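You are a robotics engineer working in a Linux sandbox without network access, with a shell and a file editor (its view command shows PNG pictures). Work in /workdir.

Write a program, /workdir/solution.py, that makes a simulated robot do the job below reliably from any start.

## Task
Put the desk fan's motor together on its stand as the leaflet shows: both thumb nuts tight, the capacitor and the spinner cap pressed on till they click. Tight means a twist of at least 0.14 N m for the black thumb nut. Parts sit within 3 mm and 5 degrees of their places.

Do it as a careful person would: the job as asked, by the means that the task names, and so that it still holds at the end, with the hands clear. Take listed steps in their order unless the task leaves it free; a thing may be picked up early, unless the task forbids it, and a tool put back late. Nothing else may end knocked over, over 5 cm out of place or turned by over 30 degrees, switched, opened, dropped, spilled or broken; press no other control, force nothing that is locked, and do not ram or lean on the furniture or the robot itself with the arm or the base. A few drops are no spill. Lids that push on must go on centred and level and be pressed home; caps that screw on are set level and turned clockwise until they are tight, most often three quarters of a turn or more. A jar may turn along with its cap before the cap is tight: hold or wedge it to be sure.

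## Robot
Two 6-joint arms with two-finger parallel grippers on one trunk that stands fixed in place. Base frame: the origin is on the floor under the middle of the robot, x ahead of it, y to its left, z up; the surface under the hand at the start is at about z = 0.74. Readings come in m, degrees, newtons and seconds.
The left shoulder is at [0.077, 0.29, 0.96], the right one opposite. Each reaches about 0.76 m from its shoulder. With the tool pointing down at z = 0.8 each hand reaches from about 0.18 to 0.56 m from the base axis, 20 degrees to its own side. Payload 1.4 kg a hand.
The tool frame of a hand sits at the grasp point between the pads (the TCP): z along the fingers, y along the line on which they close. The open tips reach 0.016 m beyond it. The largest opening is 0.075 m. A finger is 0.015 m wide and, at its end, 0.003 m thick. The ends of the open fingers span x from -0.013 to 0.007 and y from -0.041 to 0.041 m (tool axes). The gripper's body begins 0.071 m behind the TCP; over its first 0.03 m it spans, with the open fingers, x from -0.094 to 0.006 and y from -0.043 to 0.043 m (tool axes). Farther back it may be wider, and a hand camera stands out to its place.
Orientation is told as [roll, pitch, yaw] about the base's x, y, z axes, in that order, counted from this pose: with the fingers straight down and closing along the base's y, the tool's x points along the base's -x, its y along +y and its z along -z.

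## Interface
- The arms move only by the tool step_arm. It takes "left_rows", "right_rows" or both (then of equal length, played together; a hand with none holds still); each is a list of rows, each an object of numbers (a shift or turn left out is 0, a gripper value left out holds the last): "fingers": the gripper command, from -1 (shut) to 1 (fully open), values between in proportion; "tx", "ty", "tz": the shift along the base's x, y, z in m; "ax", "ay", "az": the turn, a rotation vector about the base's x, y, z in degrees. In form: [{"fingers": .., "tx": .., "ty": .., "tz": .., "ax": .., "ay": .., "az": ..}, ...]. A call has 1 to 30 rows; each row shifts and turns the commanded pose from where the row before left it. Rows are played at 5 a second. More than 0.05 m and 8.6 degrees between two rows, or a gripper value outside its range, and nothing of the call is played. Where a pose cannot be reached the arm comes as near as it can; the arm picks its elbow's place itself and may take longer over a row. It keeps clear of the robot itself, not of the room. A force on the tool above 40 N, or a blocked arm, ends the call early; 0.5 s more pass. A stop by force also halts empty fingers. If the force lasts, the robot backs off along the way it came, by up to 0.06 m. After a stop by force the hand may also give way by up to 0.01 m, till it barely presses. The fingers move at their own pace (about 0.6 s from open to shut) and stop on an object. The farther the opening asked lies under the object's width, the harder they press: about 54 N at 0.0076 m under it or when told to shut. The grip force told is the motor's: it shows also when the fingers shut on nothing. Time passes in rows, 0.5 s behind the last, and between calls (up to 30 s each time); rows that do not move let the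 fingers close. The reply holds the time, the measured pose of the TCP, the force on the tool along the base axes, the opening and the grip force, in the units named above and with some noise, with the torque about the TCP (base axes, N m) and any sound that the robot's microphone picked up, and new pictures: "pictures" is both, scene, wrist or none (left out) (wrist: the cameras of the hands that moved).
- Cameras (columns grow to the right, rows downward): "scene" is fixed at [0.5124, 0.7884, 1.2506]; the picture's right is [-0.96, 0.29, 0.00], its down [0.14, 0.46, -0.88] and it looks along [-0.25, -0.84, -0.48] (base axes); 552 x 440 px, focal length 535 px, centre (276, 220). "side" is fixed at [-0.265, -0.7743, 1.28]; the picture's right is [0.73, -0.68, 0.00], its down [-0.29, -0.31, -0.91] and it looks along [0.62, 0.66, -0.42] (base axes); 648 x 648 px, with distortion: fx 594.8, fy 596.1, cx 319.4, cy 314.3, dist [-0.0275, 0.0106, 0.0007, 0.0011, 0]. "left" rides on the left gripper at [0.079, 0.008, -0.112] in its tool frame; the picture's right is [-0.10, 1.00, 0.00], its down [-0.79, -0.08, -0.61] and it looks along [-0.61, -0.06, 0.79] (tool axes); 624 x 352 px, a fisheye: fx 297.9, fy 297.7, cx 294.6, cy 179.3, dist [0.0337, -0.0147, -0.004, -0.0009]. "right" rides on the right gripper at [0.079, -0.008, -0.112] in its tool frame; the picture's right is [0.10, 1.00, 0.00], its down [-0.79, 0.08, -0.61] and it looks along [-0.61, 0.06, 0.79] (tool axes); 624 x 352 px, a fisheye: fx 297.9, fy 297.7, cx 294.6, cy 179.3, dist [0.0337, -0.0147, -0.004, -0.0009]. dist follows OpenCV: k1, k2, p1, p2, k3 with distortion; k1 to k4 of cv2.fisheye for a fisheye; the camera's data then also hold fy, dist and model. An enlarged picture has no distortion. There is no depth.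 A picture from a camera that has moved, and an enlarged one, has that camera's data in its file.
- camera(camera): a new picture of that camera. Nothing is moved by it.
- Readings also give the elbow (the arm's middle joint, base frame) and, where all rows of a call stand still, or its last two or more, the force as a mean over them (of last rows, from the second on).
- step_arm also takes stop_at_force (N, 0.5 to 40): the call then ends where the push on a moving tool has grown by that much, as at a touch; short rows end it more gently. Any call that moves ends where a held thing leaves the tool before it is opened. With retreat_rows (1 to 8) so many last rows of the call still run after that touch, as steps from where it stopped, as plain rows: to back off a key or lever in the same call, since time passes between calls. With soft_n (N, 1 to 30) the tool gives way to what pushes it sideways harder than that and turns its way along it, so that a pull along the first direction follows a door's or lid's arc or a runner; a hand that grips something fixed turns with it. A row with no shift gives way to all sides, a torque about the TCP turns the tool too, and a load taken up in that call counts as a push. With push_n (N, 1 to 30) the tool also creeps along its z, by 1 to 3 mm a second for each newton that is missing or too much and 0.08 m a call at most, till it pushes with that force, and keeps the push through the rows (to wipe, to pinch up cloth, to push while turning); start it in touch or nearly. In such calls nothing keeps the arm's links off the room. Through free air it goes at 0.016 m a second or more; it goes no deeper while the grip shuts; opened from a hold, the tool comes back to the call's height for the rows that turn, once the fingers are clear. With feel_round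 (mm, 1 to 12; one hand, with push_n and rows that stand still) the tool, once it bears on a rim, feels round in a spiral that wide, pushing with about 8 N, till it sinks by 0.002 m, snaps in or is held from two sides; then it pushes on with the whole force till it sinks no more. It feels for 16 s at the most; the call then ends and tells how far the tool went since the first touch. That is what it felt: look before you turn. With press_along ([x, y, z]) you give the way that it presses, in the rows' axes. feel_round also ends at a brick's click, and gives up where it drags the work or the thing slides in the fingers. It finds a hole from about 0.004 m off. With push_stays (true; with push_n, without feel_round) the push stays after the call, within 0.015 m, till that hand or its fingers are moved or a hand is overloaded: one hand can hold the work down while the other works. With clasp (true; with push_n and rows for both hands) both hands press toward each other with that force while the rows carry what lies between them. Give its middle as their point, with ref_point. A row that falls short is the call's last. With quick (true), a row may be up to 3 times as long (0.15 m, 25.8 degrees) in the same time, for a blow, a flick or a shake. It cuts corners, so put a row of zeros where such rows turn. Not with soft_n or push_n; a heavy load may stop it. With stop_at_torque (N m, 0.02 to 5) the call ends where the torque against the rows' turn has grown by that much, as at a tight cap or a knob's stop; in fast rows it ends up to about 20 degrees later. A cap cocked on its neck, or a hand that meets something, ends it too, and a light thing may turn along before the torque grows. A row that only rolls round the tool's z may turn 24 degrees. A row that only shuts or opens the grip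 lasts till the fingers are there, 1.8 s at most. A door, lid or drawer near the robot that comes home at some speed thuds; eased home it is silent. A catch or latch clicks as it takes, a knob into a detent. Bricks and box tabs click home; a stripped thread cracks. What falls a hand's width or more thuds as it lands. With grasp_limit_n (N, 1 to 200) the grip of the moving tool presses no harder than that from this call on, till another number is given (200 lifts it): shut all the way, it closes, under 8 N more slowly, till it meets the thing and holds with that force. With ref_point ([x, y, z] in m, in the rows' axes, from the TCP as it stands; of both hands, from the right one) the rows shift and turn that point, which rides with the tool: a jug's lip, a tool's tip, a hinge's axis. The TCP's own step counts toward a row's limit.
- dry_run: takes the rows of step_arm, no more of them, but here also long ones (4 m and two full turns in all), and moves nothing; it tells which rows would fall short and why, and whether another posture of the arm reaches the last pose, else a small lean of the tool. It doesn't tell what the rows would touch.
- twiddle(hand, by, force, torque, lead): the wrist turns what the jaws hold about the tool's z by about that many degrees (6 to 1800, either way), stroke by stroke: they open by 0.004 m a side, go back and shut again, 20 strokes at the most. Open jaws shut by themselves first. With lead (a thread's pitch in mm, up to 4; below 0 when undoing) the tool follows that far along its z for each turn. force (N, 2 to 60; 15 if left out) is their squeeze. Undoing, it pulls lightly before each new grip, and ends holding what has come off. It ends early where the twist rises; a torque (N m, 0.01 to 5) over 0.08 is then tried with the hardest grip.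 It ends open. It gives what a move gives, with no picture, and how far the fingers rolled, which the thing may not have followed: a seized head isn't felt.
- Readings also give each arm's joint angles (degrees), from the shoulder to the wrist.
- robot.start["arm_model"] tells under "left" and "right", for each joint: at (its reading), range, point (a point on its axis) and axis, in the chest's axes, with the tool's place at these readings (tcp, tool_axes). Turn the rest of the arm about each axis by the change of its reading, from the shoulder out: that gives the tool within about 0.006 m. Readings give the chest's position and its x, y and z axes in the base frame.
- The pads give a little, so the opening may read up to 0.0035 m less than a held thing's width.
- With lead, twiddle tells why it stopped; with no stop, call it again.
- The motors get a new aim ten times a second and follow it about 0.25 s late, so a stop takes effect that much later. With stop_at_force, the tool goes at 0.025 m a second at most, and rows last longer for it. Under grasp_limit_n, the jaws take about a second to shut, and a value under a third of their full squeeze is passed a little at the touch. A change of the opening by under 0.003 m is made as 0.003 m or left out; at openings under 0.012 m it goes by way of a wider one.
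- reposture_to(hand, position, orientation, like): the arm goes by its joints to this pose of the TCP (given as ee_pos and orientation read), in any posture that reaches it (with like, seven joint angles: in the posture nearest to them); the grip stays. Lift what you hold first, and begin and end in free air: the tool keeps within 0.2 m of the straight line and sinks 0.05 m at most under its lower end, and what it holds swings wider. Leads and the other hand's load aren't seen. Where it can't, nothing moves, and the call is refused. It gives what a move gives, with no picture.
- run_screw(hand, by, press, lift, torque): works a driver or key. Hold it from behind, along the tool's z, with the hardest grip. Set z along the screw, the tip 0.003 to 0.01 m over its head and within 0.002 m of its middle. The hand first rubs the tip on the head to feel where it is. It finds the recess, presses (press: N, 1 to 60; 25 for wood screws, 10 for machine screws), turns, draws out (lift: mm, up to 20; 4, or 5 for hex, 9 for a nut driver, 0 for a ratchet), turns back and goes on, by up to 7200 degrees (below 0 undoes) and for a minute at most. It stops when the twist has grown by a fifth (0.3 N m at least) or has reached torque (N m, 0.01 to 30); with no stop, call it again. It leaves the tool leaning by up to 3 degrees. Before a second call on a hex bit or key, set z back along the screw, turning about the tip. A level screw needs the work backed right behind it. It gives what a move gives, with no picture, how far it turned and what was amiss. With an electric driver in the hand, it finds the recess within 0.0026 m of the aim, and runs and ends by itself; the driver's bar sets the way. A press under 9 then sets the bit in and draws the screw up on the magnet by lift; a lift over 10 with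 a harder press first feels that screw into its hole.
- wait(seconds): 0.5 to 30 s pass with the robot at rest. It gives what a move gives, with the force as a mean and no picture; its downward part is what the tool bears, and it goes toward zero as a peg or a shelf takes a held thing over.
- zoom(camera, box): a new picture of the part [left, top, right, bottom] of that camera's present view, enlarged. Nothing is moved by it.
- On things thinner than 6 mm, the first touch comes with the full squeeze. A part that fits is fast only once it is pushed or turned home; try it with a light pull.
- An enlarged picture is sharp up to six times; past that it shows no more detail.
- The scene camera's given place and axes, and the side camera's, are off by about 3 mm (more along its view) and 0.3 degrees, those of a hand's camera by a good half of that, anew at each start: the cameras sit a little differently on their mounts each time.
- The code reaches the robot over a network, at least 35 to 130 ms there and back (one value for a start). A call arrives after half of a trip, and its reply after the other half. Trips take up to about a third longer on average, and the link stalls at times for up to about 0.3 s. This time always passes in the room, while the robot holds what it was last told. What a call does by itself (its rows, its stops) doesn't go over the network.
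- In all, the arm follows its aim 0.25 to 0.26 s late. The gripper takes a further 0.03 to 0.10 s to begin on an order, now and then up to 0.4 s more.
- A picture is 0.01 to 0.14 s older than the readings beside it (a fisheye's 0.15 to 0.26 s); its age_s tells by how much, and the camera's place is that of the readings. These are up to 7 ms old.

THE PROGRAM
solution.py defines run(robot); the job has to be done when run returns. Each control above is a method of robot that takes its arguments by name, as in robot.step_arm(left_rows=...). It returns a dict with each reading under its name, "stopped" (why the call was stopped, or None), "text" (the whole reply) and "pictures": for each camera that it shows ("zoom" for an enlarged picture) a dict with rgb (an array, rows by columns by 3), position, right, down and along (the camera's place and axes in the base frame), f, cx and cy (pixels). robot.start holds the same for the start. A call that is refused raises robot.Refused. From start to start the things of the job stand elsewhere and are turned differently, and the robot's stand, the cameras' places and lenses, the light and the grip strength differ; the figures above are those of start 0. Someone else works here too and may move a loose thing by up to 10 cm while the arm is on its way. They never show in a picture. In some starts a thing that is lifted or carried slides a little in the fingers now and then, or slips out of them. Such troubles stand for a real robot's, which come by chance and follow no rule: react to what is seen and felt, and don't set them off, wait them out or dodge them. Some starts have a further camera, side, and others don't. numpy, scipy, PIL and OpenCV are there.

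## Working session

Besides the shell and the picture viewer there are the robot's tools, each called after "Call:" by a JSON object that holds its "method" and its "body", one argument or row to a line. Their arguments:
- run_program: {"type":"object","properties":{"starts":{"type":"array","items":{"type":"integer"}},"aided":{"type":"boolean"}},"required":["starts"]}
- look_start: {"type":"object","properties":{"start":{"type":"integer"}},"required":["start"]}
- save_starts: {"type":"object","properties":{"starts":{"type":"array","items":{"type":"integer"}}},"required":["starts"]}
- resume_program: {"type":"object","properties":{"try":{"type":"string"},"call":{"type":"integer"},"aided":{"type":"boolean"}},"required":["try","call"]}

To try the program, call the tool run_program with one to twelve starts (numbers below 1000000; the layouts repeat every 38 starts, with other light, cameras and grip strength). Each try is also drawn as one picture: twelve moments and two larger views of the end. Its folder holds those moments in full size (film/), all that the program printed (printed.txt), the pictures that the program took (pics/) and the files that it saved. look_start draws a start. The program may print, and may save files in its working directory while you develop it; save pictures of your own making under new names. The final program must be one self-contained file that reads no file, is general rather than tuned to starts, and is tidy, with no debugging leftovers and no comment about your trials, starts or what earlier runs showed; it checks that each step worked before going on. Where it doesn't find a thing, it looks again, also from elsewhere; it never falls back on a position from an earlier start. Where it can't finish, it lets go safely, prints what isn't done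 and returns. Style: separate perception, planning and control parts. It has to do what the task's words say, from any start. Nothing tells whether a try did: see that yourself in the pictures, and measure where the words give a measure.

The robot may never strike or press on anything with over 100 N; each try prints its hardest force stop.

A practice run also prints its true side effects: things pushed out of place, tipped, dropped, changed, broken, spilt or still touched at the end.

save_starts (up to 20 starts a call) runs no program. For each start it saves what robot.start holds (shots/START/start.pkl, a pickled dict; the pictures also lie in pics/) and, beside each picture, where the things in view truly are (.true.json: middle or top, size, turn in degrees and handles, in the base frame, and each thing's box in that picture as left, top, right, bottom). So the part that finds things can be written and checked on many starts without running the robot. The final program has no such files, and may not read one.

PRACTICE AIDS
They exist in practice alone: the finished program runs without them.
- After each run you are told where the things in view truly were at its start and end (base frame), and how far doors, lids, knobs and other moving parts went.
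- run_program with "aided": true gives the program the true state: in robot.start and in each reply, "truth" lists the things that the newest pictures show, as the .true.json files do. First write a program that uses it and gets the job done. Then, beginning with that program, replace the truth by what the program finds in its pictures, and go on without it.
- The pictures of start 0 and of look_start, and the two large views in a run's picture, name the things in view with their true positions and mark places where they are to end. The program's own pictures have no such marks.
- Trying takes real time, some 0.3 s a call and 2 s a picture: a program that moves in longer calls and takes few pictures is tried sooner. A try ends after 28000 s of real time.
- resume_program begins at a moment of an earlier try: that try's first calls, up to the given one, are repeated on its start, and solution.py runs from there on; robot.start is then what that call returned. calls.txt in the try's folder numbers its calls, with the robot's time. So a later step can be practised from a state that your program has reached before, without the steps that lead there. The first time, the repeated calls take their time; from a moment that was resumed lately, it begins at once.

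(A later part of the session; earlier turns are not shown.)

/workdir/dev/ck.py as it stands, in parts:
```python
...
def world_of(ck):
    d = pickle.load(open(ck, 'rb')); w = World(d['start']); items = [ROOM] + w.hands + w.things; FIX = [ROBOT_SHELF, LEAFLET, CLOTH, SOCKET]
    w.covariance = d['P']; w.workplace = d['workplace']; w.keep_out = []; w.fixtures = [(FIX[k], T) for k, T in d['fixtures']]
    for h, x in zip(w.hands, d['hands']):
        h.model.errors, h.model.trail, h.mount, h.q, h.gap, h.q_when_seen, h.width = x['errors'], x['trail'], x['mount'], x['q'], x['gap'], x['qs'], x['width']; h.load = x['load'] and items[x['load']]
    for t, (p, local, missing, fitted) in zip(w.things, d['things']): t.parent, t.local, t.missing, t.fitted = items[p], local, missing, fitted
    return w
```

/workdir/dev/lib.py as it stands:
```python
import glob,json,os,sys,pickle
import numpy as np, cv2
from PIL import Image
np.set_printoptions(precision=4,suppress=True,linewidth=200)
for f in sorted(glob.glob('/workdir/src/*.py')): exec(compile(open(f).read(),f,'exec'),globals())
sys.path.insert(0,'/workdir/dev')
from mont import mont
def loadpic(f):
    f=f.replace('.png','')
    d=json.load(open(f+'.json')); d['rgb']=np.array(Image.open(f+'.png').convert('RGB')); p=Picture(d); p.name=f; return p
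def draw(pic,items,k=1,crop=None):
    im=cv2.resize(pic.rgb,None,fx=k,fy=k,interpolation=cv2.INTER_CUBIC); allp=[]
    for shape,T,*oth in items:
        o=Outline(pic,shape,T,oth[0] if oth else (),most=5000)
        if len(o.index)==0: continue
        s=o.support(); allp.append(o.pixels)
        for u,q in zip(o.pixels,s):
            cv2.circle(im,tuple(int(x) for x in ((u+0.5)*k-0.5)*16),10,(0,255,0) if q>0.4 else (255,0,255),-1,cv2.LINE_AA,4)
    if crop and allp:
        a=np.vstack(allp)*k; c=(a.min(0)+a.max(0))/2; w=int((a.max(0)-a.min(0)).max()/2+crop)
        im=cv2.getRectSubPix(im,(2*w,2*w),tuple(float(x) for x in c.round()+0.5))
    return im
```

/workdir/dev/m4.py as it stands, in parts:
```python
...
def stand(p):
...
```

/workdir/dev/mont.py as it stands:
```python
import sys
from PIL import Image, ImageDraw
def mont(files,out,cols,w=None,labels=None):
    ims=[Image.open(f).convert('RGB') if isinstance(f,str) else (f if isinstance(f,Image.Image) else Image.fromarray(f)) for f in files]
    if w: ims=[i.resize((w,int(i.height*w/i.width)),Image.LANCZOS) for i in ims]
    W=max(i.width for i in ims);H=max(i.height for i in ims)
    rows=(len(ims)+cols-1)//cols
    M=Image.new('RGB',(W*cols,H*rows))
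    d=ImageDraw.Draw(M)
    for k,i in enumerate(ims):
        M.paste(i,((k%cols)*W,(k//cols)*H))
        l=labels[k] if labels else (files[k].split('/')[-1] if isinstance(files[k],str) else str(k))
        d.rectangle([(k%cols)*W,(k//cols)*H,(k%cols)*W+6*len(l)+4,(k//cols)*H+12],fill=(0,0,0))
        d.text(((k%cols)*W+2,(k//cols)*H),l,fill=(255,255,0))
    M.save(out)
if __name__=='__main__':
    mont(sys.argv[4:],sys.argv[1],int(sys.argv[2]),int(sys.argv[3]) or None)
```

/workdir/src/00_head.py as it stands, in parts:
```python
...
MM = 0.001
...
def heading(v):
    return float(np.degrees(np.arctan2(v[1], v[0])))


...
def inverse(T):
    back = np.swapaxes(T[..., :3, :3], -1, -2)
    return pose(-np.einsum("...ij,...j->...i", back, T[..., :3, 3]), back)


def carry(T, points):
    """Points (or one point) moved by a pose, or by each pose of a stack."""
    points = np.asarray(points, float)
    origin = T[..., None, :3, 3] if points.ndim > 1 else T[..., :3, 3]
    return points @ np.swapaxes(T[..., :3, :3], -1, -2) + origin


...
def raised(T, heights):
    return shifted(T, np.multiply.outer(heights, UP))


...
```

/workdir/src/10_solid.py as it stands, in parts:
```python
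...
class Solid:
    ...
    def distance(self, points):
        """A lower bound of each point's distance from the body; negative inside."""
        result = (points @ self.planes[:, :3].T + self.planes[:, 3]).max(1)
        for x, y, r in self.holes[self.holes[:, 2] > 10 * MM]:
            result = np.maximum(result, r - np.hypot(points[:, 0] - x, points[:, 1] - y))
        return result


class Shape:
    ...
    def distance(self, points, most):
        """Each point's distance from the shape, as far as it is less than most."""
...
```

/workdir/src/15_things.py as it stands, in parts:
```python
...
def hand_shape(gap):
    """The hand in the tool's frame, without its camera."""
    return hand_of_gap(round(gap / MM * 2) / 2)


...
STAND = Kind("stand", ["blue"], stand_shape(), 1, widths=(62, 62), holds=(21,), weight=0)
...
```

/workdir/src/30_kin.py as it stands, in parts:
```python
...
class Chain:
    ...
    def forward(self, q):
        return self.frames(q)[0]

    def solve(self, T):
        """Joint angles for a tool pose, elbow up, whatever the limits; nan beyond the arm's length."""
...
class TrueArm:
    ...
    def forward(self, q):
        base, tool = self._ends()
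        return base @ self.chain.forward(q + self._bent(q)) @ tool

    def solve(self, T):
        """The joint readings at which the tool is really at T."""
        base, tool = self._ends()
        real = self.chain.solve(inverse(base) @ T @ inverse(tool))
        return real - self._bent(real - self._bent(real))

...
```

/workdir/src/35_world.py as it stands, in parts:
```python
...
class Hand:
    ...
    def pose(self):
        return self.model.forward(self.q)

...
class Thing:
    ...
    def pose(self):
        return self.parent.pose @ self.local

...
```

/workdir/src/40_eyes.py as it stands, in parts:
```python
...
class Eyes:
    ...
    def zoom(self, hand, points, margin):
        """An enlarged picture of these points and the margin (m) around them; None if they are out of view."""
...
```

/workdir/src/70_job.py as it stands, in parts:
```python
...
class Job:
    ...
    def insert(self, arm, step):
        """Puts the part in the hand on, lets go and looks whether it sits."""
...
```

```bash
cd /workdir && cat src/20_fit.py src/30_kin.py
```

```text
# ======================================================================================
# Perception
# ======================================================================================

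class Picture:
    """A picture with its lens and the pose of its camera (x right, y down, z ahead)."""

    def __init__(self, data):
        self.rgb = data.get("rgb")
        axes = np.array([data["right"], data["down"], data["along"]], float).T
        self.pose = pose(data["position"], Rotation.from_matrix(axes).as_matrix())
        self.focal = np.array([data["f"], data.get("fy", data["f"])], float)
        self.centre = np.array([data["cx"], data["cy"]], float) - 0.5
        self.fisheye = data.get("model") == "fisheye"
        self.dist = np.array(data.get("dist", np.zeros(5)), float)
        self.size = np.array(self.rgb.shape[1::-1])
        self.blockers = []
        self._gradients = {}

    @property
    def eye(self):
        return self.pose[:3, 3]

    def _bend(self, r):
        """Distance from the picture's centre, in focal lengths, of a ray r = tan(angle) off the axis."""
        k = self.dist
        if self.fisheye:
            a = np.arctan(r)
            return a * (1 + k[0] * a ** 2 + k[1] * a ** 4 + k[2] * a ** 6 + k[3] * a ** 8)
        return r * (1 + k[0] * r ** 2 + k[1] * r ** 4)

    def project(self, points):
        local = (np.atleast_2d(points) - self.eye) @ self.pose[:3, :3]
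        flat = local[:, :2] / np.maximum(local[:, 2:], 1e-4)
        r = np.maximum(np.linalg.norm(flat, axis=1, keepdims=True), 1e-9)
        return self.centre + self.focal * flat * self._bend(r) / r

    def rays(self, pixels):
        flat = (np.atleast_2d(pixels) - self.centre) / self.focal
        bent = np.maximum(np.linalg.norm(flat, axis=1, keepdims=True), 1e-9)
        table = np.tan(np.linspace(0, 1.4, 4000))
        r = np.interp(bent, self._bend(table), table)
        return unit(np.c_[flat * r / bent, np.ones(len(flat))]) @ self.pose[:3, :3].T

    def at_height(self, pixels, z):
        """Where the rays through these pixels meet the level z."""
        rays = self.rays(pixels)
        return self.eye + rays * (z - self.eye[2]) / np.minimum(rays[:, 2:], -0.02)

    def contains(self, pixels, margin=2):
        return np.all((pixels >= margin) & (pixels <= self.size - 1 - margin), axis=1)

    def pixels_per_metre(self, point):
        across = unit(np.cross(point - self.eye, self.pose[:3, 1]))
        return float(np.linalg.norm(np.diff(self.project([point, point + MM * across]), axis=0)) / MM)

    def hidden(self, points, others=()):
        """Whether the hands or the other things, as (shape, pose), hide these points."""
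        result = np.zeros(len(points), bool)
        for shape, T in list(self.blockers) + list(others):
            back = inverse(T)
            result |= shape.blocks(carry(back, points), carry(back, self.eye))
        return result

    def gradients(self, blur=1.0):
        """Products of the colour gradients (xx, xy, yy), in units of the picture's grain."""
        if blur not in self._gradients:
            image = cv2.GaussianBlur(np.sqrt(self.rgb.astype(np.float32) + 12), (0, 0), blur)
            gx = cv2.Scharr(image, cv2.CV_32F, 1, 0, scale=1 / 32)
            gy = cv2.Scharr(image, cv2.CV_32F, 0, 1, scale=1 / 32)
            tensor = np.dstack([(gx * gx).sum(2), (gx * gy).sum(2), (gy * gy).sum(2)])
            grain = max(np.percentile(tensor[::3, ::3, 0] + tensor[::3, ::3, 2], 35), (0.025 / blur) ** 2)
            self._gradients[blur] = (tensor / grain).astype(np.float32)
        return self._gradients[blur]


def edge_strength(tensor, normals):
    """From 0 to 1: how clearly the picture has an edge across these normals. Also the plain gradient."""
    nx, ny = normals[..., 0], normals[..., 1]
    across = np.maximum(tensor[..., 0] * nx * nx + 2 * tensor[..., 1] * nx * ny + tensor[..., 2] * ny * ny, 1e-9)
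    aligned = across / (tensor[..., 0] + tensor[..., 2] + 1e-6)
    return across / (across + 12.0) * np.clip((aligned - 0.7) / 0.2, 0, 1), np.sqrt(across)


class Outline:
    """The edges of a shape at a pose as they would show in a picture."""

    def __init__(self, picture, shape, T, others=(), most=700):
        index = shape.edges_seen_from(carry(inverse(T), picture.eye))
        pixels = picture.project(carry(T, shape.points[index]))
        whole = shape.lengths[index].sum()
        index = index[picture.contains(pixels, 3)]
        index = index[~picture.hidden(carry(T, shape.points[index]), others)]
        self.share = shape.lengths[index].sum() / max(whole, 1e-9)
        self.index = index[::1 + len(index) // most]
        self.picture, self.shape = picture, shape
        self.place(T)

    def place(self, T):
        self.points = carry(T, self.shape.points[self.index])
        self.pixels = self.picture.project(self.points)
        tangents = self.shape.tangents[self.index] @ T[:3, :3].T
        along = self.picture.project(self.points + 1e-4 * tangents) - self.pixels
        self.normals = unit(along[:, ::-1] * (1, -1))
        self.weights = np.linalg.norm(along, axis=1) / 1e-4 * self.shape.lengths[self.index]

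    def slopes(self):
        """How far each edge point moves across its edge, in pixels for a metre along each axis."""
        moved = [self.picture.project(self.points + 1e-4 * axis) - self.pixels for axis in np.eye(3)]
        return np.einsum("kij,ij->ik", np.array(moved), self.normals) / 1e-4

    def matches(self, reach, blur=1.0):
        """Offsets and strengths of the picture's edges along each normal, within reach pixels."""
        steps = np.arange(-np.ceil(reach) - 1, np.ceil(reach) + 1.1, max(0.5, blur / 2))
        grid = (self.pixels[:, None] + steps[None, :, None] * self.normals[:, None]).astype(np.float32)
        tensor = cv2.remap(self.picture.gradients(blur), grid[..., 0], grid[..., 1], cv2.INTER_LINEAR)
        strength, size = edge_strength(tensor, self.normals[:, None])
        before, here, after = size[:, :-2], size[:, 1:-1], size[:, 2:]
        peak = (here > before) & (here >= after)
        finer = 0.5 * (before - after) / np.minimum(before - 2 * here + after, -1e-9)
        strength = np.where(peak, strength[:, 1:-1] * (here / (size.max(1, keepdims=True) + 1e-9)) ** 0.3, 0)
        offsets = steps[1:-1] + np.where(peak, finer, 0) * (steps[1] - steps[0])
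        best = np.argsort(-strength, axis=1)[:, :4]
        return np.take_along_axis(offsets, best, 1), np.take_along_axis(strength, best, 1)

    def support(self, tolerance=1.2):
        """For each edge point, from 0 to 1: how well the picture bears it out."""
        offsets, strength = self.matches(3 * tolerance)
        return (strength * np.exp(-0.5 * (offsets / tolerance) ** 2)).max(1)

    def explained(self):
        """The length in pixels of the picture's edges that lie on the outline, less some for those that are missing."""
        canvas, support = np.zeros(self.picture.size[::-1], np.float32), self.support()
        halves = self.normals[:, ::-1] * (0.5, -0.5) * self.weights[:, None]
        for k in np.argsort(support):
            ends = np.round(4 * (self.pixels[k] + (halves[k], -halves[k]))).astype(int).tolist()
            cv2.line(canvas, *ends, float(support[k]) - 0.35, 2, shift=2)
        return float(canvas.sum()) / 3


class Fit:
    """A pose found in pictures, how well its edges are borne out (score, 0 to 1), the share of them
    that is in view, and the information matrix of its twist."""

    def __init__(self, T, score=0.0, share=0.0, information=None):
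        self.pose, self.score, self.share = T, score, share
        self.information = np.zeros((6, 6)) if information is None else information


def fit_edges(pictures, shape, T, reach, belief=None, others=()):
    """Moves the shape from the pose T, which is up to reach (m) off, onto the edges in the pictures.

    belief is (pose, information matrix): what is known of the pose without the pictures.
    """
    believed, firmness = belief or (T, np.linalg.inv(doubt_of(0.03, 15)))
    scales = [picture.pixels_per_metre(T[:3, 3]) for picture in pictures]
    widths = [max(reach * max(scales) / 2, 1.5)]
    while widths[-1] > 0.9:
        widths.append(max(widths[-1] * 0.55, 0.8))
    outlines, information = [], np.zeros((6, 6))
    for stage, widest in enumerate(widths + [0.8]):
        if stage % 2 == 0 or stage == len(widths):
            outlines = [Outline(picture, shape, T, others) for picture in pictures]
        terms = []
        for outline, scale in zip(outlines, scales):
            if len(outline.index) < 8:
                continue
            width = max(widest * scale / max(scales), 0.8)
            outline.place(T)
            slopes = outline.slopes()
            jacobian = np.c_[slopes, np.cross(outline.points - T[:3, 3], slopes)]
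            terms.append((jacobian, outline.weights, width, *outline.matches(2.5 * width, 2.0 if width > 4 else 1.0)))
        if not terms:
            return Fit(T)
        twist, lead = np.zeros(6), twist_between(T, believed)
        for _ in range(8):
            information, pull = np.zeros((6, 6)), firmness @ lead
            for jacobian, weights, width, offsets, strength in terms:
                odds = strength * np.exp(-0.5 * ((offsets - (jacobian @ twist)[:, None]) / width) ** 2)
                odds *= (weights / (12 * width ** 2) / (odds.sum(1) + 0.15))[:, None]
                information += jacobian.T @ (jacobian * odds.sum(1)[:, None])
                pull += jacobian.T @ (odds * offsets).sum(1)
            twist = np.linalg.solve(information + firmness, pull)
        T = nudged(T, twist)
    outlines = [outline for outline in outlines if len(outline.index) >= 8]
    for outline in outlines:
        outline.place(T)
    score = np.average(np.concatenate([outline.support() for outline in outlines]),
                       weights=np.concatenate([outline.weights for outline in outlines]))
    return Fit(T, float(score), max(outline.share for outline in outlines), information)


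def slide_outlines(picture, shape, guesses, reach, others=(), keep=4, grain=0.5 * MM):
    """Slides the outline of each guess over the picture by up to reach (m); gives the best poses."""
    scale = picture.pixels_per_metre(guesses[0][:3, 3])
    cell = max(2, int(round(grain * scale)))
    span = int(np.ceil(reach * scale / cell))
    tensor = picture.gradients(1.0 if cell < 4 else 2.0)
    maps = []
    for angle in np.arange(12) * np.pi / 12:
        strength, size = edge_strength(tensor, np.array([np.cos(angle), np.sin(angle)], np.float32))
        strength = cv2.dilate(strength * size / (size + 4), np.ones((cell + 1, cell + 1), np.uint8))
        strength = cv2.GaussianBlur(strength[cell // 2::cell, cell // 2::cell], (0, 0), 0.7)
        maps.append(np.pad(strength - 0.6 * cv2.blur(strength, (11, 11)), span + 1))
    found = []
    for T in guesses:
        outline = Outline(picture, shape, T, others, most=260)
        if len(outline.index) < 12:
            continue
        bins = np.round(np.arctan2(outline.normals[:, 1], outline.normals[:, 0]) * 12 / np.pi).astype(int) % 12
        total = np.zeros((2 * span + 1, 2 * span + 1), np.float32)
        for (u, v), k, weight in zip((outline.pixels // cell).astype(int) + 1, bins, outline.weights):
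            total += np.float32(weight) * maps[k][v:v + 2 * span + 1, u:u + 2 * span + 1]
        v, u = np.unravel_index(total.argmax(), total.shape)
        old, new = picture.rays(picture.project(T[:3, 3]) + [(0, 0), ((u - span) * cell, (v - span) * cell)])
        moved = pose(picture.eye + new * np.linalg.norm(T[:3, 3] - picture.eye), swing(old, new) @ T[:3, :3])
        found.append((total.max() / outline.weights.sum() * outline.share ** 0.3, moved))
    return [T for _, T in sorted(found, key=lambda item: -item[0])[:keep]]


# ======================================================================================
# Arm model
# ======================================================================================

TOOL_DOWN = np.diag([-1.0, 1.0, -1.0])


def tool_rotation(yaw, lean=0.0):
    """The tool's axes with the fingers down and leaning away from the camera, then turned by yaw."""
    return turns(UP, np.radians(yaw)) @ turns([0, -1.0, 0], np.radians(lean)) @ TOOL_DOWN


class Chain:
    """The arm as its motors know it: a turning base, three parallel joints and a wrist of two.

    Joint angles are in radians; all methods take one of a kind or a stack.
    """

    def __init__(self, model, chest):
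        real = [k for k, axis in enumerate(model["axis"]) if np.linalg.norm(axis) > 0.5]
        self.real = real
        self.at = np.radians(model["at"])[real]
        self.limits = np.radians(model["range"])[real]
        self.points = np.array(model["point"])[real] + chest
        self.axes = unit(np.array(model["axis"])[real])
        self.tool = pose(np.array(model["tcp"]) + chest,
                         Rotation.from_matrix(np.array(model["tool_axes"]).T).as_matrix())
        self.outward = np.cross(self.axes[1], UP)
        wrist = self.points[4] + self.axes[4] * ((self.points[5] - self.points[4]) @ self.axes[4])
        self.wrist = carry(inverse(self.tool), wrist)
        plane = (np.vstack([self.points[1:4], wrist]) - self.points[0]) @ (self.outward + 1j * UP)
        self.shoulder, self.links = plane[0], np.diff(plane)

    def frames(self, q):
        """The tool's pose, and a point on each joint's axis and its direction."""
        q = np.asarray(q, float)
        T, points, axes = np.broadcast_to(np.eye(4), q.shape[:-1] + (4, 4)), [], []
        for k, (point, axis) in enumerate(zip(self.points, self.axes)):
            points.append(carry(T, point))
            axes.append(T[..., :3, :3] @ axis)
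            rotation = turns(axis, q[..., k] - self.at[k])
            T = T @ pose(point - rotation @ point, rotation)
        return T @ self.tool, np.stack(points, -2), np.stack(axes, -2)

    def forward(self, q):
        return self.frames(q)[0]

    def solve(self, T):
        """Joint angles for a tool pose, elbow up, whatever the limits; nan beyond the arm's length."""
        def angle(a, b, axis):
            return np.arctan2(np.cross(a, b) @ axis, np.sum(a * b, -1) - (a @ axis) * (b @ axis))

        pitch, side, roll = self.axes[3:]
        wrist = carry(T, self.wrist) - self.points[0]
        base = angle(self.outward, wrist, self.axes[0])
        rest = turns(self.axes[0], -base) @ T[..., :3, :3] @ self.tool[:3, :3].T
        pointing = rest @ roll
        level = np.cross(side, pitch) * np.sign(np.cross(side, pitch) @ roll)
        aside = (np.arcsin(np.clip(pointing @ pitch, -1, 1)) * np.sign(np.cross(side, level) @ pitch)
                 - angle(level, roll, side))
        bow = angle(turns(side, aside) @ roll, pointing, pitch)
        spin = angle(side, turns(side, -aside) @ turns(pitch, -bow) @ rest @ side, roll)
        upper, fore, hand = self.links
        span = np.hypot(wrist[..., 0], wrist[..., 1]) + 1j * wrist[..., 2] - self.shoulder - hand * np.exp(-1j * bow)
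        cosine = (abs(span) ** 2 + abs(upper) ** 2 - abs(fore) ** 2) / (2 * abs(span) * abs(upper))
        raised = abs(upper) * np.exp(1j * (np.angle(span) + np.arccos(np.where(np.abs(cosine) < 1, cosine, np.nan))))
        with np.errstate(invalid="ignore"):
            first, second = -np.angle(raised / upper), -np.angle((span - raised) / fore)
        q = self.at + np.stack([base, first, second - first, bow - second, aside, spin], -1)
        middle = self.limits.mean(1)
        return middle + wrap(q - middle, 2 * np.pi)

    def elbow_room(self, q):
        """How far the hand is from the robot's shelf, from the arm's foot and from the upper arm."""
        T, points, _ = self.frames(q)
        balls = carry(T, [(0.074, 0, -0.131), (-0.028, 0, -0.06), (-0.06, 0, -0.08)])
        shelf = np.linalg.norm(balls - np.clip(balls, (-0.1, -0.42, 0.81), (0.15, 0.42, 0.86)), axis=-1)
        foot = distance_to_line(balls, self.points[0] - 0.04 * UP, self.points[0] + 0.045 * UP) - 0.022
        upper = distance_to_line(balls, points[..., 1:2, :], points[..., 2:3, :]) - 0.031
        return (np.minimum(shelf, np.minimum(foot, upper)) - (0.039, 0.08, 0.08)).min(-1)

    def slack(self, q):
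        """How far, in degrees, the posture is from a joint's limit, the stretched elbow and the robot itself."""
        stretched = self.at[2] + np.angle(self.links[1] / self.links[0])
        margins = np.minimum(q - self.limits[:, 0], self.limits[:, 1] - q).min(-1)
        margins = np.degrees(np.minimum(margins, (q[..., 2] - stretched) / 2 - 0.1))
        return np.nan_to_num(np.minimum(margins, self.elbow_room(q) / (2 * MM) - 2), nan=-90.0)

    def loads(self, q):
        """The torques of the arm's own weight on its joints (N m)."""
        T, points, axes = self.frames(q)
        centres = [(points[..., k, :] + points[..., k + 1, :]) / 2 for k in range(1, 5)] + [carry(T, (-0.035, 0, -0.1))]
        torques = np.zeros(np.shape(q))
        for last, (mass, centre) in enumerate(zip((1.3, 1.0, 0.45, 0.4, 0.75), centres), 2):
            moments = np.cross(centre[..., None, :] - points[..., :last, :], -9.81 * mass * UP)
            torques[..., :last] += np.sum(moments * axes[..., :last, :], -1)
        return torques


class TrueArm:
    """Where the tool really is for given joint readings.

    Its errors: the joints' zeros (6), their give under the arm's weight (4), the play in them, which
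    changes as they move (6), the place of the base (6) and that of the tool on the wrist (6).
    The first joint bears no weight, so it trails its motor by its backlash either way.
    """

    ZERO, GIVE, PLAY, BASE, TOOL = slice(0, 6), slice(6, 10), slice(10, 16), slice(16, 22), slice(22, 28)
    PLAY_SIZE = np.radians([0.06, 0.05, 0.05, 0.12, 0.12, 0.12])
    BACKLASH = np.radians(0.12)

    def __init__(self, chain):
        self.chain, self.trail = chain, 0.0
        self.errors = np.zeros(28)
        self.errors[self.GIVE] = np.radians([0.03, 0.03, 0.5, 0.4])
        self.doubt = np.r_[np.radians([1.5, 0.6, 1.0, 3.0, 1.3, 2.6, 0.05, 0.12, 0.45, 0.5]), self.PLAY_SIZE,
                           np.array([6, 4, 3]) * MM, np.radians([0.25, 0.35, 0.1]),
                           np.full(3, 0.6 * MM), np.radians([0.2] * 3)]

    def _bent(self, q):
        bend = self.errors[self.ZERO] + self.errors[self.PLAY]
        return bend + np.r_[0, self.errors[self.GIVE], 0] * self.chain.loads(q) - self.trail * np.eye(6)[0]

    def follow(self, motion):
        """Takes note of a motion of the joints."""
        self.trail = float(np.clip(self.trail + motion[0], -self.BACKLASH, self.BACKLASH))

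    def _ends(self):
        foot = self.chain.points[0]
        return nudged(pose(foot), self.errors[self.BASE]) @ pose(-foot), nudged(np.eye(4), self.errors[self.TOOL])

    def forward(self, q):
        base, tool = self._ends()
        return base @ self.chain.forward(q + self._bent(q)) @ tool

    def solve(self, T):
        """The joint readings at which the tool is really at T."""
        base, tool = self._ends()
        real = self.chain.solve(inverse(base) @ T @ inverse(tool))
        return real - self._bent(real - self._bent(real))

    def slopes(self, q, point):
        """The twist, at a point that rides with the tool, for a unit of each error."""
        T, points, axes = self.chain.frames(q + self._bent(q))
        joints = np.r_[np.cross(axes, point - points).T, axes.T]
        return np.c_[joints, (joints * self.chain.loads(q))[:, 1:5], joints, lever(point - points[0]),
                     lever(point - T[:3, 3]) @ both(T[:3, :3])]
```

```bash
cd /workdir && cat dev/harness.py dev/full.py dev/ck.py dev/ov.py dev/sub.py; ls dev runs | head -120; df -h . | tail -1
```

```text
# ---------------- development harness ----------------
import os, pickle, time, traceback, sys
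np.set_printoptions(precision=2, suppress=True, linewidth=220)
SC = np.r_[[1000] * 3, [57.3] * 3]
NAMES = {STAND: 'blue motor stand', SMALL_BOARD: 'small fan parts board', LARGE_BOARD: 'large fan parts board', BUSH: 'bronze bush', STATOR: 'wound stator', ROTOR: 'rotor with its shaft', COLLAR: 'red fibre collar', SHELL: 'front motor shell', NUT: 'black thumb nut', CAPACITOR: 'yellow run capacitor', BLADE: 'teal fan blade', CAP: 'white spinner cap'}
class Dev:
    n = 0; pics = 0; log = None; t0 = time.time(); truth = []; sim = 0; depth = 0; job = None; known = {}
def say(*a):
    if Dev.log is None: Dev.log = open('dev.txt', 'w')
    print('[%d %.0f]' % (Dev.n, Dev.sim), *a, file=Dev.log, flush=True)
class Logged:
    def __init__(s, robot): s._r = robot; s.start = robot.start; s.Refused = robot.Refused; Dev.truth = robot.start.get('truth', [])
    def __getattr__(s, name):
        def call(**kw):
            Dev.n += 1
            rep = getattr(s._r, name)(**kw)
            if rep.get('truth'):
                Dev.truth = rep['truth']
                for nm in {t['name'] for t in Dev.truth}: Dev.known[nm] = [t for t in Dev.truth if t['name'] == nm]
            if 'time_s' in rep:
                Dev.sim = rep['time_s']
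                h = 'left' if 'left_rows' in kw or kw.get('hand') == 'left' else 'right'
                std = ('time_s', 'left_', 'right_', 'chest', 'left joints', 'right joints', 'truth')
                ex = [l[:260] for l in rep['text'].split('\n') if l and not l.startswith(std)]
                rows = kw.get(h + '_rows', [])
                say('  ', name[:4], h[0], len(rows), {k: v for k, v in kw.items() if 'rows' not in k} or '', np.round(np.array(rep[h + '_ee_pos']) * 1000, 1), 'F', rep[h + '_force'], 'M', rep[h + '_moment'], 'g %.1f' % (rep[h + '_finger_gap'] * 1000), rep['stopped'] or '', ex or '')
            return rep
        return call
def overlay(pic, shape, T, others, name):
    im = pic.rgb.copy(); o = Outline(pic, shape, T, others, most=1500)
    if len(o.index):
        for u, q in zip(o.pixels, o.support()):
            cv2.circle(im, tuple(int(x) for x in u * 16), 9, (0, 255, 0) if q > 0.4 else (255, 0, 255), -1, cv2.LINE_AA, 4)
    Dev.pics += 1; os.makedirs('ov', exist_ok=True)
    cv2.putText(im, '%d %s' % (Dev.n, name), (4, 18), 0, 0.6, (255, 255, 0), 2)
    cv2.imwrite('ov/%04d_%04d.jpg' % (Dev.n, Dev.pics), im[..., ::-1], [cv2.IMWRITE_JPEG_QUALITY, 80])
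def hook(cls, name):
    def deco(g):
        f = getattr(cls, name); setattr(cls, name, lambda self, *a, **k: g(f, self, *a, **k))
    return deco
def short(x):
    if isinstance(x, Thing): return x.kind.name
    if isinstance(x, Hand): return x.side
    if isinstance(x, Arm): return x.hand.side
    if isinstance(x, Reach): return 'Reach(steep %.0f w %.0f open %.0f at %s)' % (steepness(x.pose), x.width * 1000, x.opening * 1000, x.pose[:3, 3] * 1000)
    if isinstance(x, (list, tuple)): return '(' + ' '.join(map(short, x[:6])) + ')'
    if isinstance(x, np.ndarray): return str(x * 1000) if x.ndim == 1 else 'T%s' % (x[..., :3, 3].reshape(-1)[:3] * 1000)
    if isinstance(x, (float, np.floating)): return '%.3g' % x
    return str(x) if isinstance(x, (int, str, bool, np.bool_, type(None))) else type(x).__name__
def trace(cls, *names):
    for name in names:
        @hook(cls, name)
        def _(f, self, *a, name=name, **k):
            t = time.process_time(); say('>' + name, *map(short, a)); r = f(self, *a, **k); say('<' + name, short(r), 'cpu %.1f' % (time.process_time() - t)); return r
@hook(Eyes, 'match')
def _(f, self, picture, thing):
    t = time.process_time(); fit = f(self, picture, thing)
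    say('match', thing.kind.name, 'score %.2f share %.2f' % (fit.score, fit.share), 'inn', twist_between(thing.pose, fit.pose) * SC, 'sd', np.sqrt(np.diag(self.world.doubt(thing, picture.hand))) * SC, 't %.1f' % (time.process_time() - t))
    if fit.score < 0.62 or thing.kind.seats: overlay(picture, thing.shape, fit.pose, self.world.around(thing, thing.pose), '%s %.2f' % (thing.kind.name, fit.score))
    return fit
@hook(Eyes, 'identify')
def _(f, self, picture, thing, *a):
    t = time.process_time(); fit = f(self, picture, thing, *a)
    say('identify', thing.kind.name, 'score %.2f share %.2f tilt %.0f' % (fit.score, fit.share, tilt_of(fit.pose)), carry(fit.pose, thing.kind.middle) * 1000, 't %.1f' % (time.process_time() - t))
    overlay(picture, thing.shape, fit.pose, self.world.around(thing, fit.pose), 'id %s %.2f' % (thing.kind.name, fit.score))
    return fit
@hook(Eyes, 'take_up')
def _(f, self, picture, thing, fit):
    f(self, picture, thing, fit); say('FOUND', thing.kind.name, carry(thing.pose, thing.shape.centre) * 1000, 'tilt %.0f' % tilt_of(thing.pose), truth_of(thing.kind))
@hook(Colours, 'sightings')
def _(f, self, evidence, kind, *a):
    r = f(self, evidence, kind, *a); say('sightings', kind.name, [('%.2f' % s, (T[:2, 3] * 1000).round().tolist()) for s, T in r if s > 0.2]); return r
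@hook(Arm, 'glide')
def _(f, self, T, *a, **k):
    e0 = twist_between(self.hand.pose, T); f(self, T, *a, **k)
    say('     glide', e0[:3] * 1000, '->', twist_between(T, self.hand.pose) * SC, 'lag', np.degrees(self.aim - self.hand.q), k.get('push', ''))
def tell(s, tag):
    T = inverse(s.stand.pose @ s.placed) @ s.thing.pose
    say('OFFSET', s.thing.kind.name, tag, (inverse(s.stand.pose) @ s.thing.pose - s.placed)[:3, 3] * 1000, 'mouth %.0f tilt %.2f spin %.2f' % (s.mouth * 1000, tilt_of(T), heading(T[:3, 0])), 'goal', (s.goal(s.height()) - s.hand.pose)[:2, 3] * 1000)
for c_, n_ in ((Seating, 'look'), (Seating, 'stir'), (Seating, 'sink'), (Snapping, 'press'), (Clipping, 'enter')):
    @hook(c_, n_)
    def _(f, self, *a, name=n_):
        if name != 'look': tell(self, 'before ' + name)
        r = f(self, *a); tell(self, 'after %s %s' % (name, r)); return r
@hook(Screwing, 'look')
def _(f, self):
    r = f(self); say('NUT height %.2f' % (self.height() * 1000), r, truth_of(NUT)); return r
@hook(World, 'sits')
def _(f, self, thing, seat):
    r = f(self, thing, seat); say('SITS', thing.kind.name, r, (carry(inverse(self.stand.pose), thing.centre) - carry(seat, thing.kind.middle)) * 1000, 'tilt %.1f' % tilt_of(thing.pose), truth_of(thing.kind)); return r
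def truth_of(kind): return ['TRUE %s yaw %s tilt %s z %s' % (t['centre'], t.get('yaw'), t.get('tilt'), t.get('foot_top_z')) for t in Dev.known.get(NAMES[kind], [])]
trace(Search, 'survey', 'find', 'inspect', 'confirm'); trace(Crew, 'gaze'); trace(Planner, 'next_move', 'release', 'sites', 'stroke'); trace(Screwing, 'tighten', 'run')
trace(Job, 'take', 'put_down', 'insert', 'slide_stand', 'withdraw'); trace(Eyes, 'read_label'); trace(Arm, 'rise', 'haul')
@hook(Job, 'recover')
def _(f, self):
    say('RECOVER', repr(self.trouble), ' < '.join(x.name for x in traceback.extract_tb(self.trouble.__traceback__)[::-1] if x.name not in ('_', '<lambda>'))); return f(self)
@hook(Job, 'mount')
def _(f, self, thing, step):
    k = self.world.parts.index(thing)
    if not os.path.exists('ck_%d.pkl' % k): snapshot(self, k)
    say('MOUNT', k, thing.kind.name); f(self, thing, step); say('DONE', k, thing.kind.name)
FIX = [ROBOT_SHELF, LEAFLET, CLOTH, SOCKET]
def snapshot(job, name):
    w = job.world; items = [ROOM] + w.hands + w.things
    d = dict(n=Dev.n, P=w.covariance, parked=[a in job.crew.parked for a in job.crew.arms], fixtures=[(FIX.index(s), T) for s, T in w.fixtures], workplace=w.workplace,
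             start={k: v for k, v in Dev.start.items()},
             hands=[dict(errors=h.model.errors, trail=h.model.trail, mount=h.mount, q=h.q, gap=h.gap, qs=h.q_when_seen, load=h.load and items.index(h.load), width=h.width, arm={k: v for k, v in vars(a).items() if k not in ('robot', 'hand', 'planner')}) for h, a in zip(w.hands, job.crew.arms)],
             things=[(items.index(t.parent), t.local, t.missing, t.fitted) for t in w.things])
    pickle.dump(d, open('ck_%s.pkl' % name, 'wb')); say('CHECKPOINT', name, 'call', Dev.n)
def begin(robot, ck=None):
    robot = Logged(robot)
    if ck is None:
        Dev.start = robot.start; return Job(robot)
    d = pickle.load(open(ck, 'rb')); Dev.start = robot.start = d['start']; Dev.n = d['n']; job = Job(robot); w = job.world; items = [ROOM] + w.hands + w.things
    w.covariance = d['P']; job.crew.parked = {a for a, p in zip(job.crew.arms, d['parked']) if p}; w.workplace = d['workplace']; w.keep_out = []
    w.fixtures = [(FIX[k], T) for k, T in d['fixtures']]
    for h, a, x in zip(w.hands, job.crew.arms, d['hands']):
        h.model.errors, h.model.trail, h.mount, h.q, h.gap, h.q_when_seen, h.width = x['errors'], x['trail'], x['mount'], x['q'], x['gap'], x['qs'], x['width']
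        vars(a).update(x['arm']); h.load = x['load'] and items[x['load']]
    for t, (p, local, missing, fitted) in zip(w.things, d['things']): t.parent, t.local, t.missing, t.fitted = items[p], local, missing, fitted
    return job
def go_on(job, last=9):
    for thing, step in list(zip(job.world.parts, STEPS))[:last + 1]:
        if not thing.fitted and not job.persist(10, job.mount, thing, step): break
    job.persist(3, job.withdraw); print('left', [p.kind.name for p in job.world.parts if not p.fitted])
def guarded(body):
    def run(robot):
        try: body(robot)
        except Exception: say(traceback.format_exc()); print(traceback.format_exc()[-900:])
        print('calls', Dev.n, 'sim', Dev.sim, 'real %.0f cpu %.0f' % (time.time() - Dev.t0, time.process_time()))
    return run
@guarded
def run(robot):
    begin(robot).run()
from lib import *
exec(open('/workdir/dev/harness.py').read().split("class Logged")[0]); SC = np.r_[[1000] * 3, [57.3] * 3]
def world_of(ck):
    d = pickle.load(open(ck, 'rb')); w = World(d['start']); items = [ROOM] + w.hands + w.things; FIX = [ROBOT_SHELF, LEAFLET, CLOTH, SOCKET]
    w.covariance = d['P']; w.workplace = d['workplace']; w.keep_out = []; w.fixtures = [(FIX[k], T) for k, T in d['fixtures']]
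    for h, x in zip(w.hands, d['hands']):
        h.model.errors, h.model.trail, h.mount, h.q, h.gap, h.q_when_seen, h.width = x['errors'], x['trail'], x['mount'], x['q'], x['gap'], x['qs'], x['width']; h.load = x['load'] and items[x['load']]
    for t, (p, local, missing, fitted) in zip(w.things, d['things']): t.parent, t.local, t.missing, t.fitted = items[p], local, missing, fitted
    return w
import sys,glob
sys.path.insert(0,'/workdir/dev')
from mont import mont
run=glob.glob('/workdir/runs/'+sys.argv[1])[0]; fs=[]
for a in sys.argv[2:]:
    if '/' in a: run=glob.glob('/workdir/runs/'+a.strip('/'))[0]; continue
    lo,_,hi=a.partition('-'); fs+=[f for f in sorted(glob.glob(run+'/ov/*.jpg')) if int(lo)<=int(f.split('/')[-1][:4])<=int(hi or lo)]
from PIL import Image
ims=[]
for f in fs:
    i=Image.open(f); i.thumbnail((400,400)); ims.append(i)
mont(ims,'/workdir/v/a.png',min(4,len(ims)),None,['']*len(ims)); print(len(ims))
def sub(f, a, b):
    f = '/workdir/src/' + f; s = open(f).read(); assert s.count(a) == 1, (f, a, s.count(a)); open(f, 'w').write(s.replace(a, b))
dev:
ba.py
base.py
blade.pkl
bush.pkl
c1.py
c10.py
c2.py
c3.py
c4.py
c5.py
c6.py
c7.py
c8.py
c9.py
cal1.py
cal2.py
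cal3.py
cal4.py
cal_0.pkl
cal_12.pkl
cal_17.pkl
cal_2.pkl
cal_34.pkl
cal_6.pkl
capac.pkl
ck.py
col.pkl
collar.pkl
e1.py
e2.py
e3.py
e4.py
err0.py
finger.pkl
finger2.pkl
finger3.pkl
fits.pkl
fric2.py
full.py
harness.py
hub.pkl
ins.py
kin0.py
lib.py
m2.py
m3.py
m4.py
m_blade.py
m_cap.py
m_finger.py
m_finger0.py
m_finger2.py
m_parts.py
m_stand.py
m_stand2.py
mont.py
nut.pkl
ov.py
p1.py
rec.py
rotor.pkl
shell.pkl
showlog.py
stand.pkl
stand2.pkl
stator.pkl
sub.py
summ.py
summ.txt
summ2.py
surv.py
t_cal.py
t_ekf.py
t_kin.py
t_kp.py
t_map.py
t_plan.py
t_reach.py
t_scale.py
t_self.py
t_show.py
t_show2.py
t_tab.py
tri.py
x1.py
x2.py
x3.py
x4.py
x5.py
x6.py
x7.py

runs:
003_start0
004_start0
005_start0
006_start4
007_start0
007_start12
007_start17
007_start2
007_start34
007_start6
008_start0
009_start0
010_start0
011_start0
011_start12
011_start6
012_start25
012_start31
013_start12
013_start31
014_start12
014_start31
015_start31
016_start31
017_start31
017_start34
/dev/vda        252G  3.1G   79G   4% /
```

```bash
cd /workdir && ls runs/031_start5 | head -30; awk -F'[][ ]' '$2>=66 && $2<=84' runs/031_start5/dev.txt | cut -c1-260 | head -70; cat dev/lib.py
```

```text
calls.txt
ck_0.pkl
ck_1.pkl
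ck_2.pkl
ck_3.pkl
ck_4.pkl
ck_5.pkl
ck_6.pkl
ck_7.pkl
ck_8.pkl
ck_9.pkl
dev.txt
film
film.png
ov
pics
printed.txt
solution.py
[66 151] identify bush score 0.96 share 1.00 tilt 90 [405.82 198.15 746.78] t 2.3
[66 151] match bush score 0.96 share 1.00 inn [-2.13 -0.23 -1.3  -0.44 -1.42  0.14] sd [3.29 3.19 2.43 5.39 5.39 5.41] t 0.6
[67 151] match stand score 0.62 share 0.69 inn [ 0.75  0.58  0.91 -0.26  0.11  0.08] sd [0.83 0.77 0.65 0.18 0.18 0.21] t 0.2
[67 151] match small board score 0.79 share 0.22 inn [ 0.33 -0.04  0.08 -0.1  -0.11  0.12] sd [0.69 0.4  0.67 0.15 0.14 0.13] t 0.1
[67 151] <inspect None cpu 3.9
[67 151] >next_move bush T[ 0.  0. 18.] 0 (seat seat at a slant on its foot on its side)
[67 151] <next_move (left Reach(steep 35 w 14 open 26 at [406.62 185.04 756.9 ]) on its foot) cpu 1.6
[67 151] >take left bush Reach(steep 35 w 14 open 26 at [406.62 185.04 756.9 ]) 50
[68 158]    step l 6  [394.2 193.8 785.4] F [-0.2, 0.4, 1.2] M [-0.04, -0.02, 0.01] g 26.3  
[69 158] match bush score 0.90 share 1.00 inn [ 0.17 -0.22 -0.58  1.66 -7.57 -0.35] sd [0.65 0.62 1.47 0.94 5.38 0.54] t 0.9
[70 161]    step l 3  [395.2 195.  774.1] F [-1.4, 0.8, 1.0] M [-0.02, 0.06, -0.03] g 26.3  
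[70 161]      glide [  3.24   0.98 -10.87] -> [-1.03  0.43 -0.04 -0.05  0.11  0.06] lag [ 0.04  0.83 -0.59 -0.12  0.34 -0.01] 
[71 162]    step l 5  [395.8 194.7 767.9] F [-1.2, 1.8, 5.2] M [-0.64, 0.12, 0.03] g 26.3  
[71 162]      glide [  1.35  -0.43 -17.96] -> [-0.65  0.38 11.63  0.37  0.74 -0.22] lag [-0.04  1.1  -0.09 -0.59  0.28  0.21] 
[72 164]    step l 3  [396.  194.4 767.4] F [-2.7, 2.2, 9.8] M [-1.06, 0.18, 0.0] g 26.3  
[72 164]      glide [  0.65  -0.38 -11.63] -> [-0.45  0.1  11.12  0.47  0.74 -0.21] lag [-0.04  1.11  0.72 -0.6  -0.01  0.36] 
[73 165]    step l 3  [397.5 194.  766.5] F [0.1, 0.0, 13.1] M [-1.38, 0.34, 0.05] g 26.3  
[73 165]      glide [  0.45  -0.1  -11.12] -> [ 0.93 -0.7  10.28  0.32  0.99 -0.7 ] lag [ 0.01  1.12  0.73 -0.61  0.03  0.63] 
[74 166]    step l 3  [397.8 194.4 766.2] F [-1.4, 1.4, 15.6] M [-1.68, 0.41, -0.09] g 26.3  
[74 166]      glide [ -0.93   0.7  -10.28] -> [ 1.11 -0.68 10.    0.32  0.91 -0.72] lag [ 0.01  1.13  0.74 -0.61 -0.01  0.64] 
[75 167]    step l 3  [397.9 194.  765.9] F [0.5, -0.7, 17.8] M [-2.03, 0.49, -0.03] g 26.3  
[75 167]      glide [ -1.11   0.68 -10.  ] -> [ 1.29 -0.8   9.78  0.11  0.6  -0.71] lag [-0.07  1.14  0.68 -0.61 -0.01  0.65] 
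[76 168]    step l 1 {'grasp_limit_n': 50} [387.7 194.7 767. ] F [-4.9, 0.2, 18.2] M [-2.01, 0.2, -0.53] g 0.0  
[76 168] RECOVER Setback('the fingers have missed the bush') take < fetch < mount < persist
[77 169]    step l 3  [387.3 194.1 767.3] F [-1.2, -0.1, 14.1] M [-1.54, 0.23, -0.24] g 0.0  
[78 170]    step l 1  [399.  193.3 767.1] F [2.0, 0.0, 12.8] M [-1.44, 0.42, 0.03] g 25.9  
[78 170] >rise 0
[79 171]    step l 2  [399.6 193.4 766.6] F [0.9, -1.4, 10.9] M [-1.19, 0.34, -0.14] g 26.3  
[79 171]      glide [-0.08  0.    5.  ] -> [ 0.66  0.08 -5.25 -0.52 -0.94 -0.11] lag [ 0.   -0.67 -0.04  0.61 -0.12  0.05] 
[79 171] <rise None cpu 0.1
[79 171] MOUNT 0 bush
[79 171] >inspect bush
[79 171] >gaze [406.62 197.9  746.96] 0.2 () ([-13.38 999.78  16.16] [  13.38 -999.78  -16.16]) None
[80 173]    step l 6  [408.5 170.6 780.6] F [3.4, -2.8, -1.9] M [0.06, 0.06, -0.04] g 25.9  
[80 173] <gaze left cpu 0.1
[81 173] identify bush score 0.95 share 1.00 tilt 90 [398.29 201.97 746.73] t 1.9
[81 173] match bush score 0.56 share 1.00 inn [-3.59  3.24 -0.04 -3.56 -2.96 -6.55] sd [1.2  1.15 1.51 2.05 5.62 2.04] t 0.5
[82 173] match stand score 0.62 share 0.70 inn [ 1.08 -0.33  0.72 -0.27  0.16 -0.04] sd [0.65 0.62 0.55 0.17 0.17 0.2 ] t 0.2
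[82 173] match small board score 0.84 share 0.14 inn [ 0.51 -0.2   0.08  0.08 -0.11 -0.01] sd [0.64 0.36 0.66 0.14 0.13 0.13] t 0.1
[82 173] <inspect None cpu 3.1
[82 173] SITS bush False [  7.08 171.14 -19.69] tilt 92.2 ['TRUE [0.389, 0.205, 0.747] yaw 174.0 tilt 90 z [0.737, 0.756]']
[82 173] >next_move bush T[ 0.  0. 18.] 0 (seat on its foot seat at a slant on its side)
[82 173] <next_move (left Reach(steep 47 w 14 open 26 at [405.05 212.55 757.79]) on its foot) cpu 0.7
[82 173] >take left bush Reach(steep 47 w 14 open 26 at [405.05 212.55 757.79]) 50
[83 180]    step l 14  [395.4 215.3 784.9] F [0.3, -0.1, 1.4] M [0.04, 0.06, -0.02] g 25.9  
[84 180] match bush score 0.13 share 1.00 inn [-2.59 -3.35 -0.73 -1.79 -4.79  1.15] sd [1.06 1.13 1.38 0.8  5.32 0.59] t 0.2
[84 180] RECOVER Setback('the bush is not where it was') take < fetch < mount < persist
[84 180] >rise 0
import glob,json,os,sys,pickle
import numpy as np, cv2
from PIL import Image
np.set_printoptions(precision=4,suppress=True,linewidth=200)
for f in sorted(glob.glob('/workdir/src/*.py')): exec(compile(open(f).read(),f,'exec'),globals())
sys.path.insert(0,'/workdir/dev')
from mont import mont
def loadpic(f):
    f=f.replace('.png','')
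    d=json.load(open(f+'.json')); d['rgb']=np.array(Image.open(f+'.png').convert('RGB')); p=Picture(d); p.name=f; return p
def draw(pic,items,k=1,crop=None):
    im=cv2.resize(pic.rgb,None,fx=k,fy=k,interpolation=cv2.INTER_CUBIC); allp=[]
    for shape,T,*oth in items:
        o=Outline(pic,shape,T,oth[0] if oth else (),most=5000)
        if len(o.index)==0: continue
        s=o.support(); allp.append(o.pixels)
        for u,q in zip(o.pixels,s):
            cv2.circle(im,tuple(int(x) for x in ((u+0.5)*k-0.5)*16),10,(0,255,0) if q>0.4 else (255,0,255),-1,cv2.LINE_AA,4)
    if crop and allp:
        a=np.vstack(allp)*k; c=(a.min(0)+a.max(0))/2; w=int((a.max(0)-a.min(0)).max()/2+crop)
        im=cv2.getRectSubPix(im,(2*w,2*w),tuple(float(x) for x in c.round()+0.5))
    return im
```

```bash
cd /workdir && cat > /tmp/r1.py <<'EOF'
import sys; sys.path.insert(0,'/workdir/dev')
from ck import *
w=world_of('/workdir/runs/031_start5/ck_0.pkl')
h=w.hands[0]
print('stand',w.stand.pose[:3,3],heading(w.stand.pose[:3,0]))
for t in w.things: print(t.kind.name,t.centre)
for f in sorted(glob.glob('/workdir/runs/031_start5/pics/0[789]*zoom*.json')+glob.glob('/workdir/runs/031_start5/pics/0[789]*left*.json')):
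    p=loadpic(f[:-5]); 
    q=h.chain.solve(p.pose@inverse(h.told_mount)) 
    print(f.split('/')[-1], p.eye, h.chain.forward(q)[:3,3])
EOF
python3 /tmp/r1.py; sed -n 70,95p runs/031_start5/calls.txt | cut -c1-200
```

```text
stand [0.31 0.06 0.74] -32.229936279597155
stand [0.32 0.05 0.78]
small board [0.37 0.33 0.74]
large board [ 0.36 -0.22  0.74]
bush [0.38 0.24 0.75]
stator [ 0.25 -0.1   0.76]
rotor [0.46 0.33 0.81]
collar [0.36 0.32 0.75]
shell [ 0.21 -0.3   0.76]
thumb nut [0.29 0.32 0.75]
thumb nut [0.37 0.41 0.75]
capacitor [0.31 0.27 0.76]
fan blade [ 0.42 -0.27  0.76]
spinner cap [0.38 0.36 0.76]
075_zoom.json [0.38 0.25 0.92] [0.37 0.24 0.79]
078_left.json [0.41 0.2  0.92] [0.39 0.19 0.78]
086_zoom.json [0.41 0.21 0.94] [0.41 0.17 0.81]
087_left.json [0.41 0.21 0.94] [0.41 0.17 0.81]
089_zoom.json [0.41 0.19 0.92] [0.39 0.19 0.78]
70 160.8 s step_arm
71 162.4 s step_arm
72 163.6 s step_arm
73 164.8 s step_arm
74 166.0 s step_arm
75 167.2 s step_arm
76 168.1 s step_arm
77 169.3 s step_arm
78 170.3 s step_arm
79 171.3 s step_arm
80 173.2 s step_arm
81 173.3 s zoom
82 175.8 s camera
83 180.5 s step_arm
84 180.6 s zoom
85 181.9 s step_arm
86 185.6 s step_arm
87 185.7 s zoom
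88 188.3 s camera
89 192.8 s step_arm
90 192.9 s zoom
91 194.7 s step_arm
92 196.1 s step_arm
93 197.1 s step_arm
94 198.2 s step_arm
95 199.2 s step_arm
```

```bash
cd /workdir && ls runs/031_start5/pics | grep json | sed -n 28,48p | tr '\n' ' '; cat > /tmp/r1.py <<'EOF'
import sys; sys.path.insert(0,'/workdir/dev')
from ck import *
np.set_printoptions(precision=1,suppress=True)
w=world_of('/workdir/runs/031_start5/ck_0.pkl')
h=w.hands[0]
print('stand',w.stand.pose[:3,3]*1000,heading(w.stand.pose[:3,0]))
for f in ['078_left']:
    p=loadpic('/workdir/runs/031_start5/pics/'+f); 
    q=h.chain.solve(p.pose@inverse(h.told_mount)) 
    T=h.model.forward(q); print(T[:3,3]*1000, T[:3,:3]*100)
    for dz in (0,10,17,22,28):
        U=raised(T,-dz*MM)
        pr=carry(inverse(U)@w.stand.pose,STAND.shape.probes)
        d=hand_shape(0.026).distance(pr,0.05); k=d.argmin(); print(dz,d[k]*1000,'tool',pr[k]*1000,'stand',STAND.shape.probes[k]*1000,'room',carry(w.stand.pose,STAND.shape.probes[k])*1000)
EOF
python3 /tmp/r1.py
```

```text
065_zoom.json 075_zoom.json 078_left.json 086_zoom.json 087_left.json 089_zoom.json 103_zoom.json 104_left.json 107_zoom.json 110_zoom.json 111_left.json 114_zoom.json 122_zoom.json 125_left.json 132_zoom.json 133_left.json 136_zoom.json 146_zoom.json 148_zoom.json 149_zoom.json 158_zoom.json stand [305.4  59.5 740. ] -32.229936279597155
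[402.3 185.6 783.7] [[ -1.1 100.    0.5]
 [ 85.6   0.7  51.6]
 [ 51.6   1.  -85.6]]
0 9.862801060721488 tool [-80.9 -59.9 -95.9] stand [27.9 25.8 83.5] room [342.8  66.5 823.4]
10 7.382999201311337 tool [-98.2 -57.4 -62.9] stand [29.2 29.2 36.3] room [345.7  68.6 776.3]
17 7.313873386934324 tool [-94.6 -57.3 -68.9] stand [29.2 29.2 36.3] room [345.7  68.6 776.3]
22 7.264497805236449 tool [-92.  -57.3 -73.2] stand [29.2 29.2 36.3] room [345.7  68.6 776.3]
28 7.205247107199033 tool [-88.9 -57.2 -78.3] stand [29.2 29.2 36.3] room [345.7  68.6 776.3]
```

```bash
cd /workdir && cp solution.py /tmp/sol_keep.py && cat > solution.py <<'EOF'
import numpy as np
def run(robot):
    for cam in ("scene","side"):
        try:
            p=robot.camera(camera=cam)["pictures"][cam]
        except robot.Refused as e:
            print(e); continue
        A=np.array([p["right"],p["down"],p["along"]]); l=A@(np.array([0.39,0.11,0.82])-p["position"])
        u,v=p["cx"]+p["f"]*l[0]/l[2],p["cy"]+p["f"]*l[1]/l[2]; r=p["f"]*0.13/l[2]
        robot.zoom(camera=cam,box=[int(u-r),int(v-r),int(u+r),int(v+r)])
    r=robot.wait(seconds=0.5); print(r["text"][:900])
EOF
```

```text
(no output)
```

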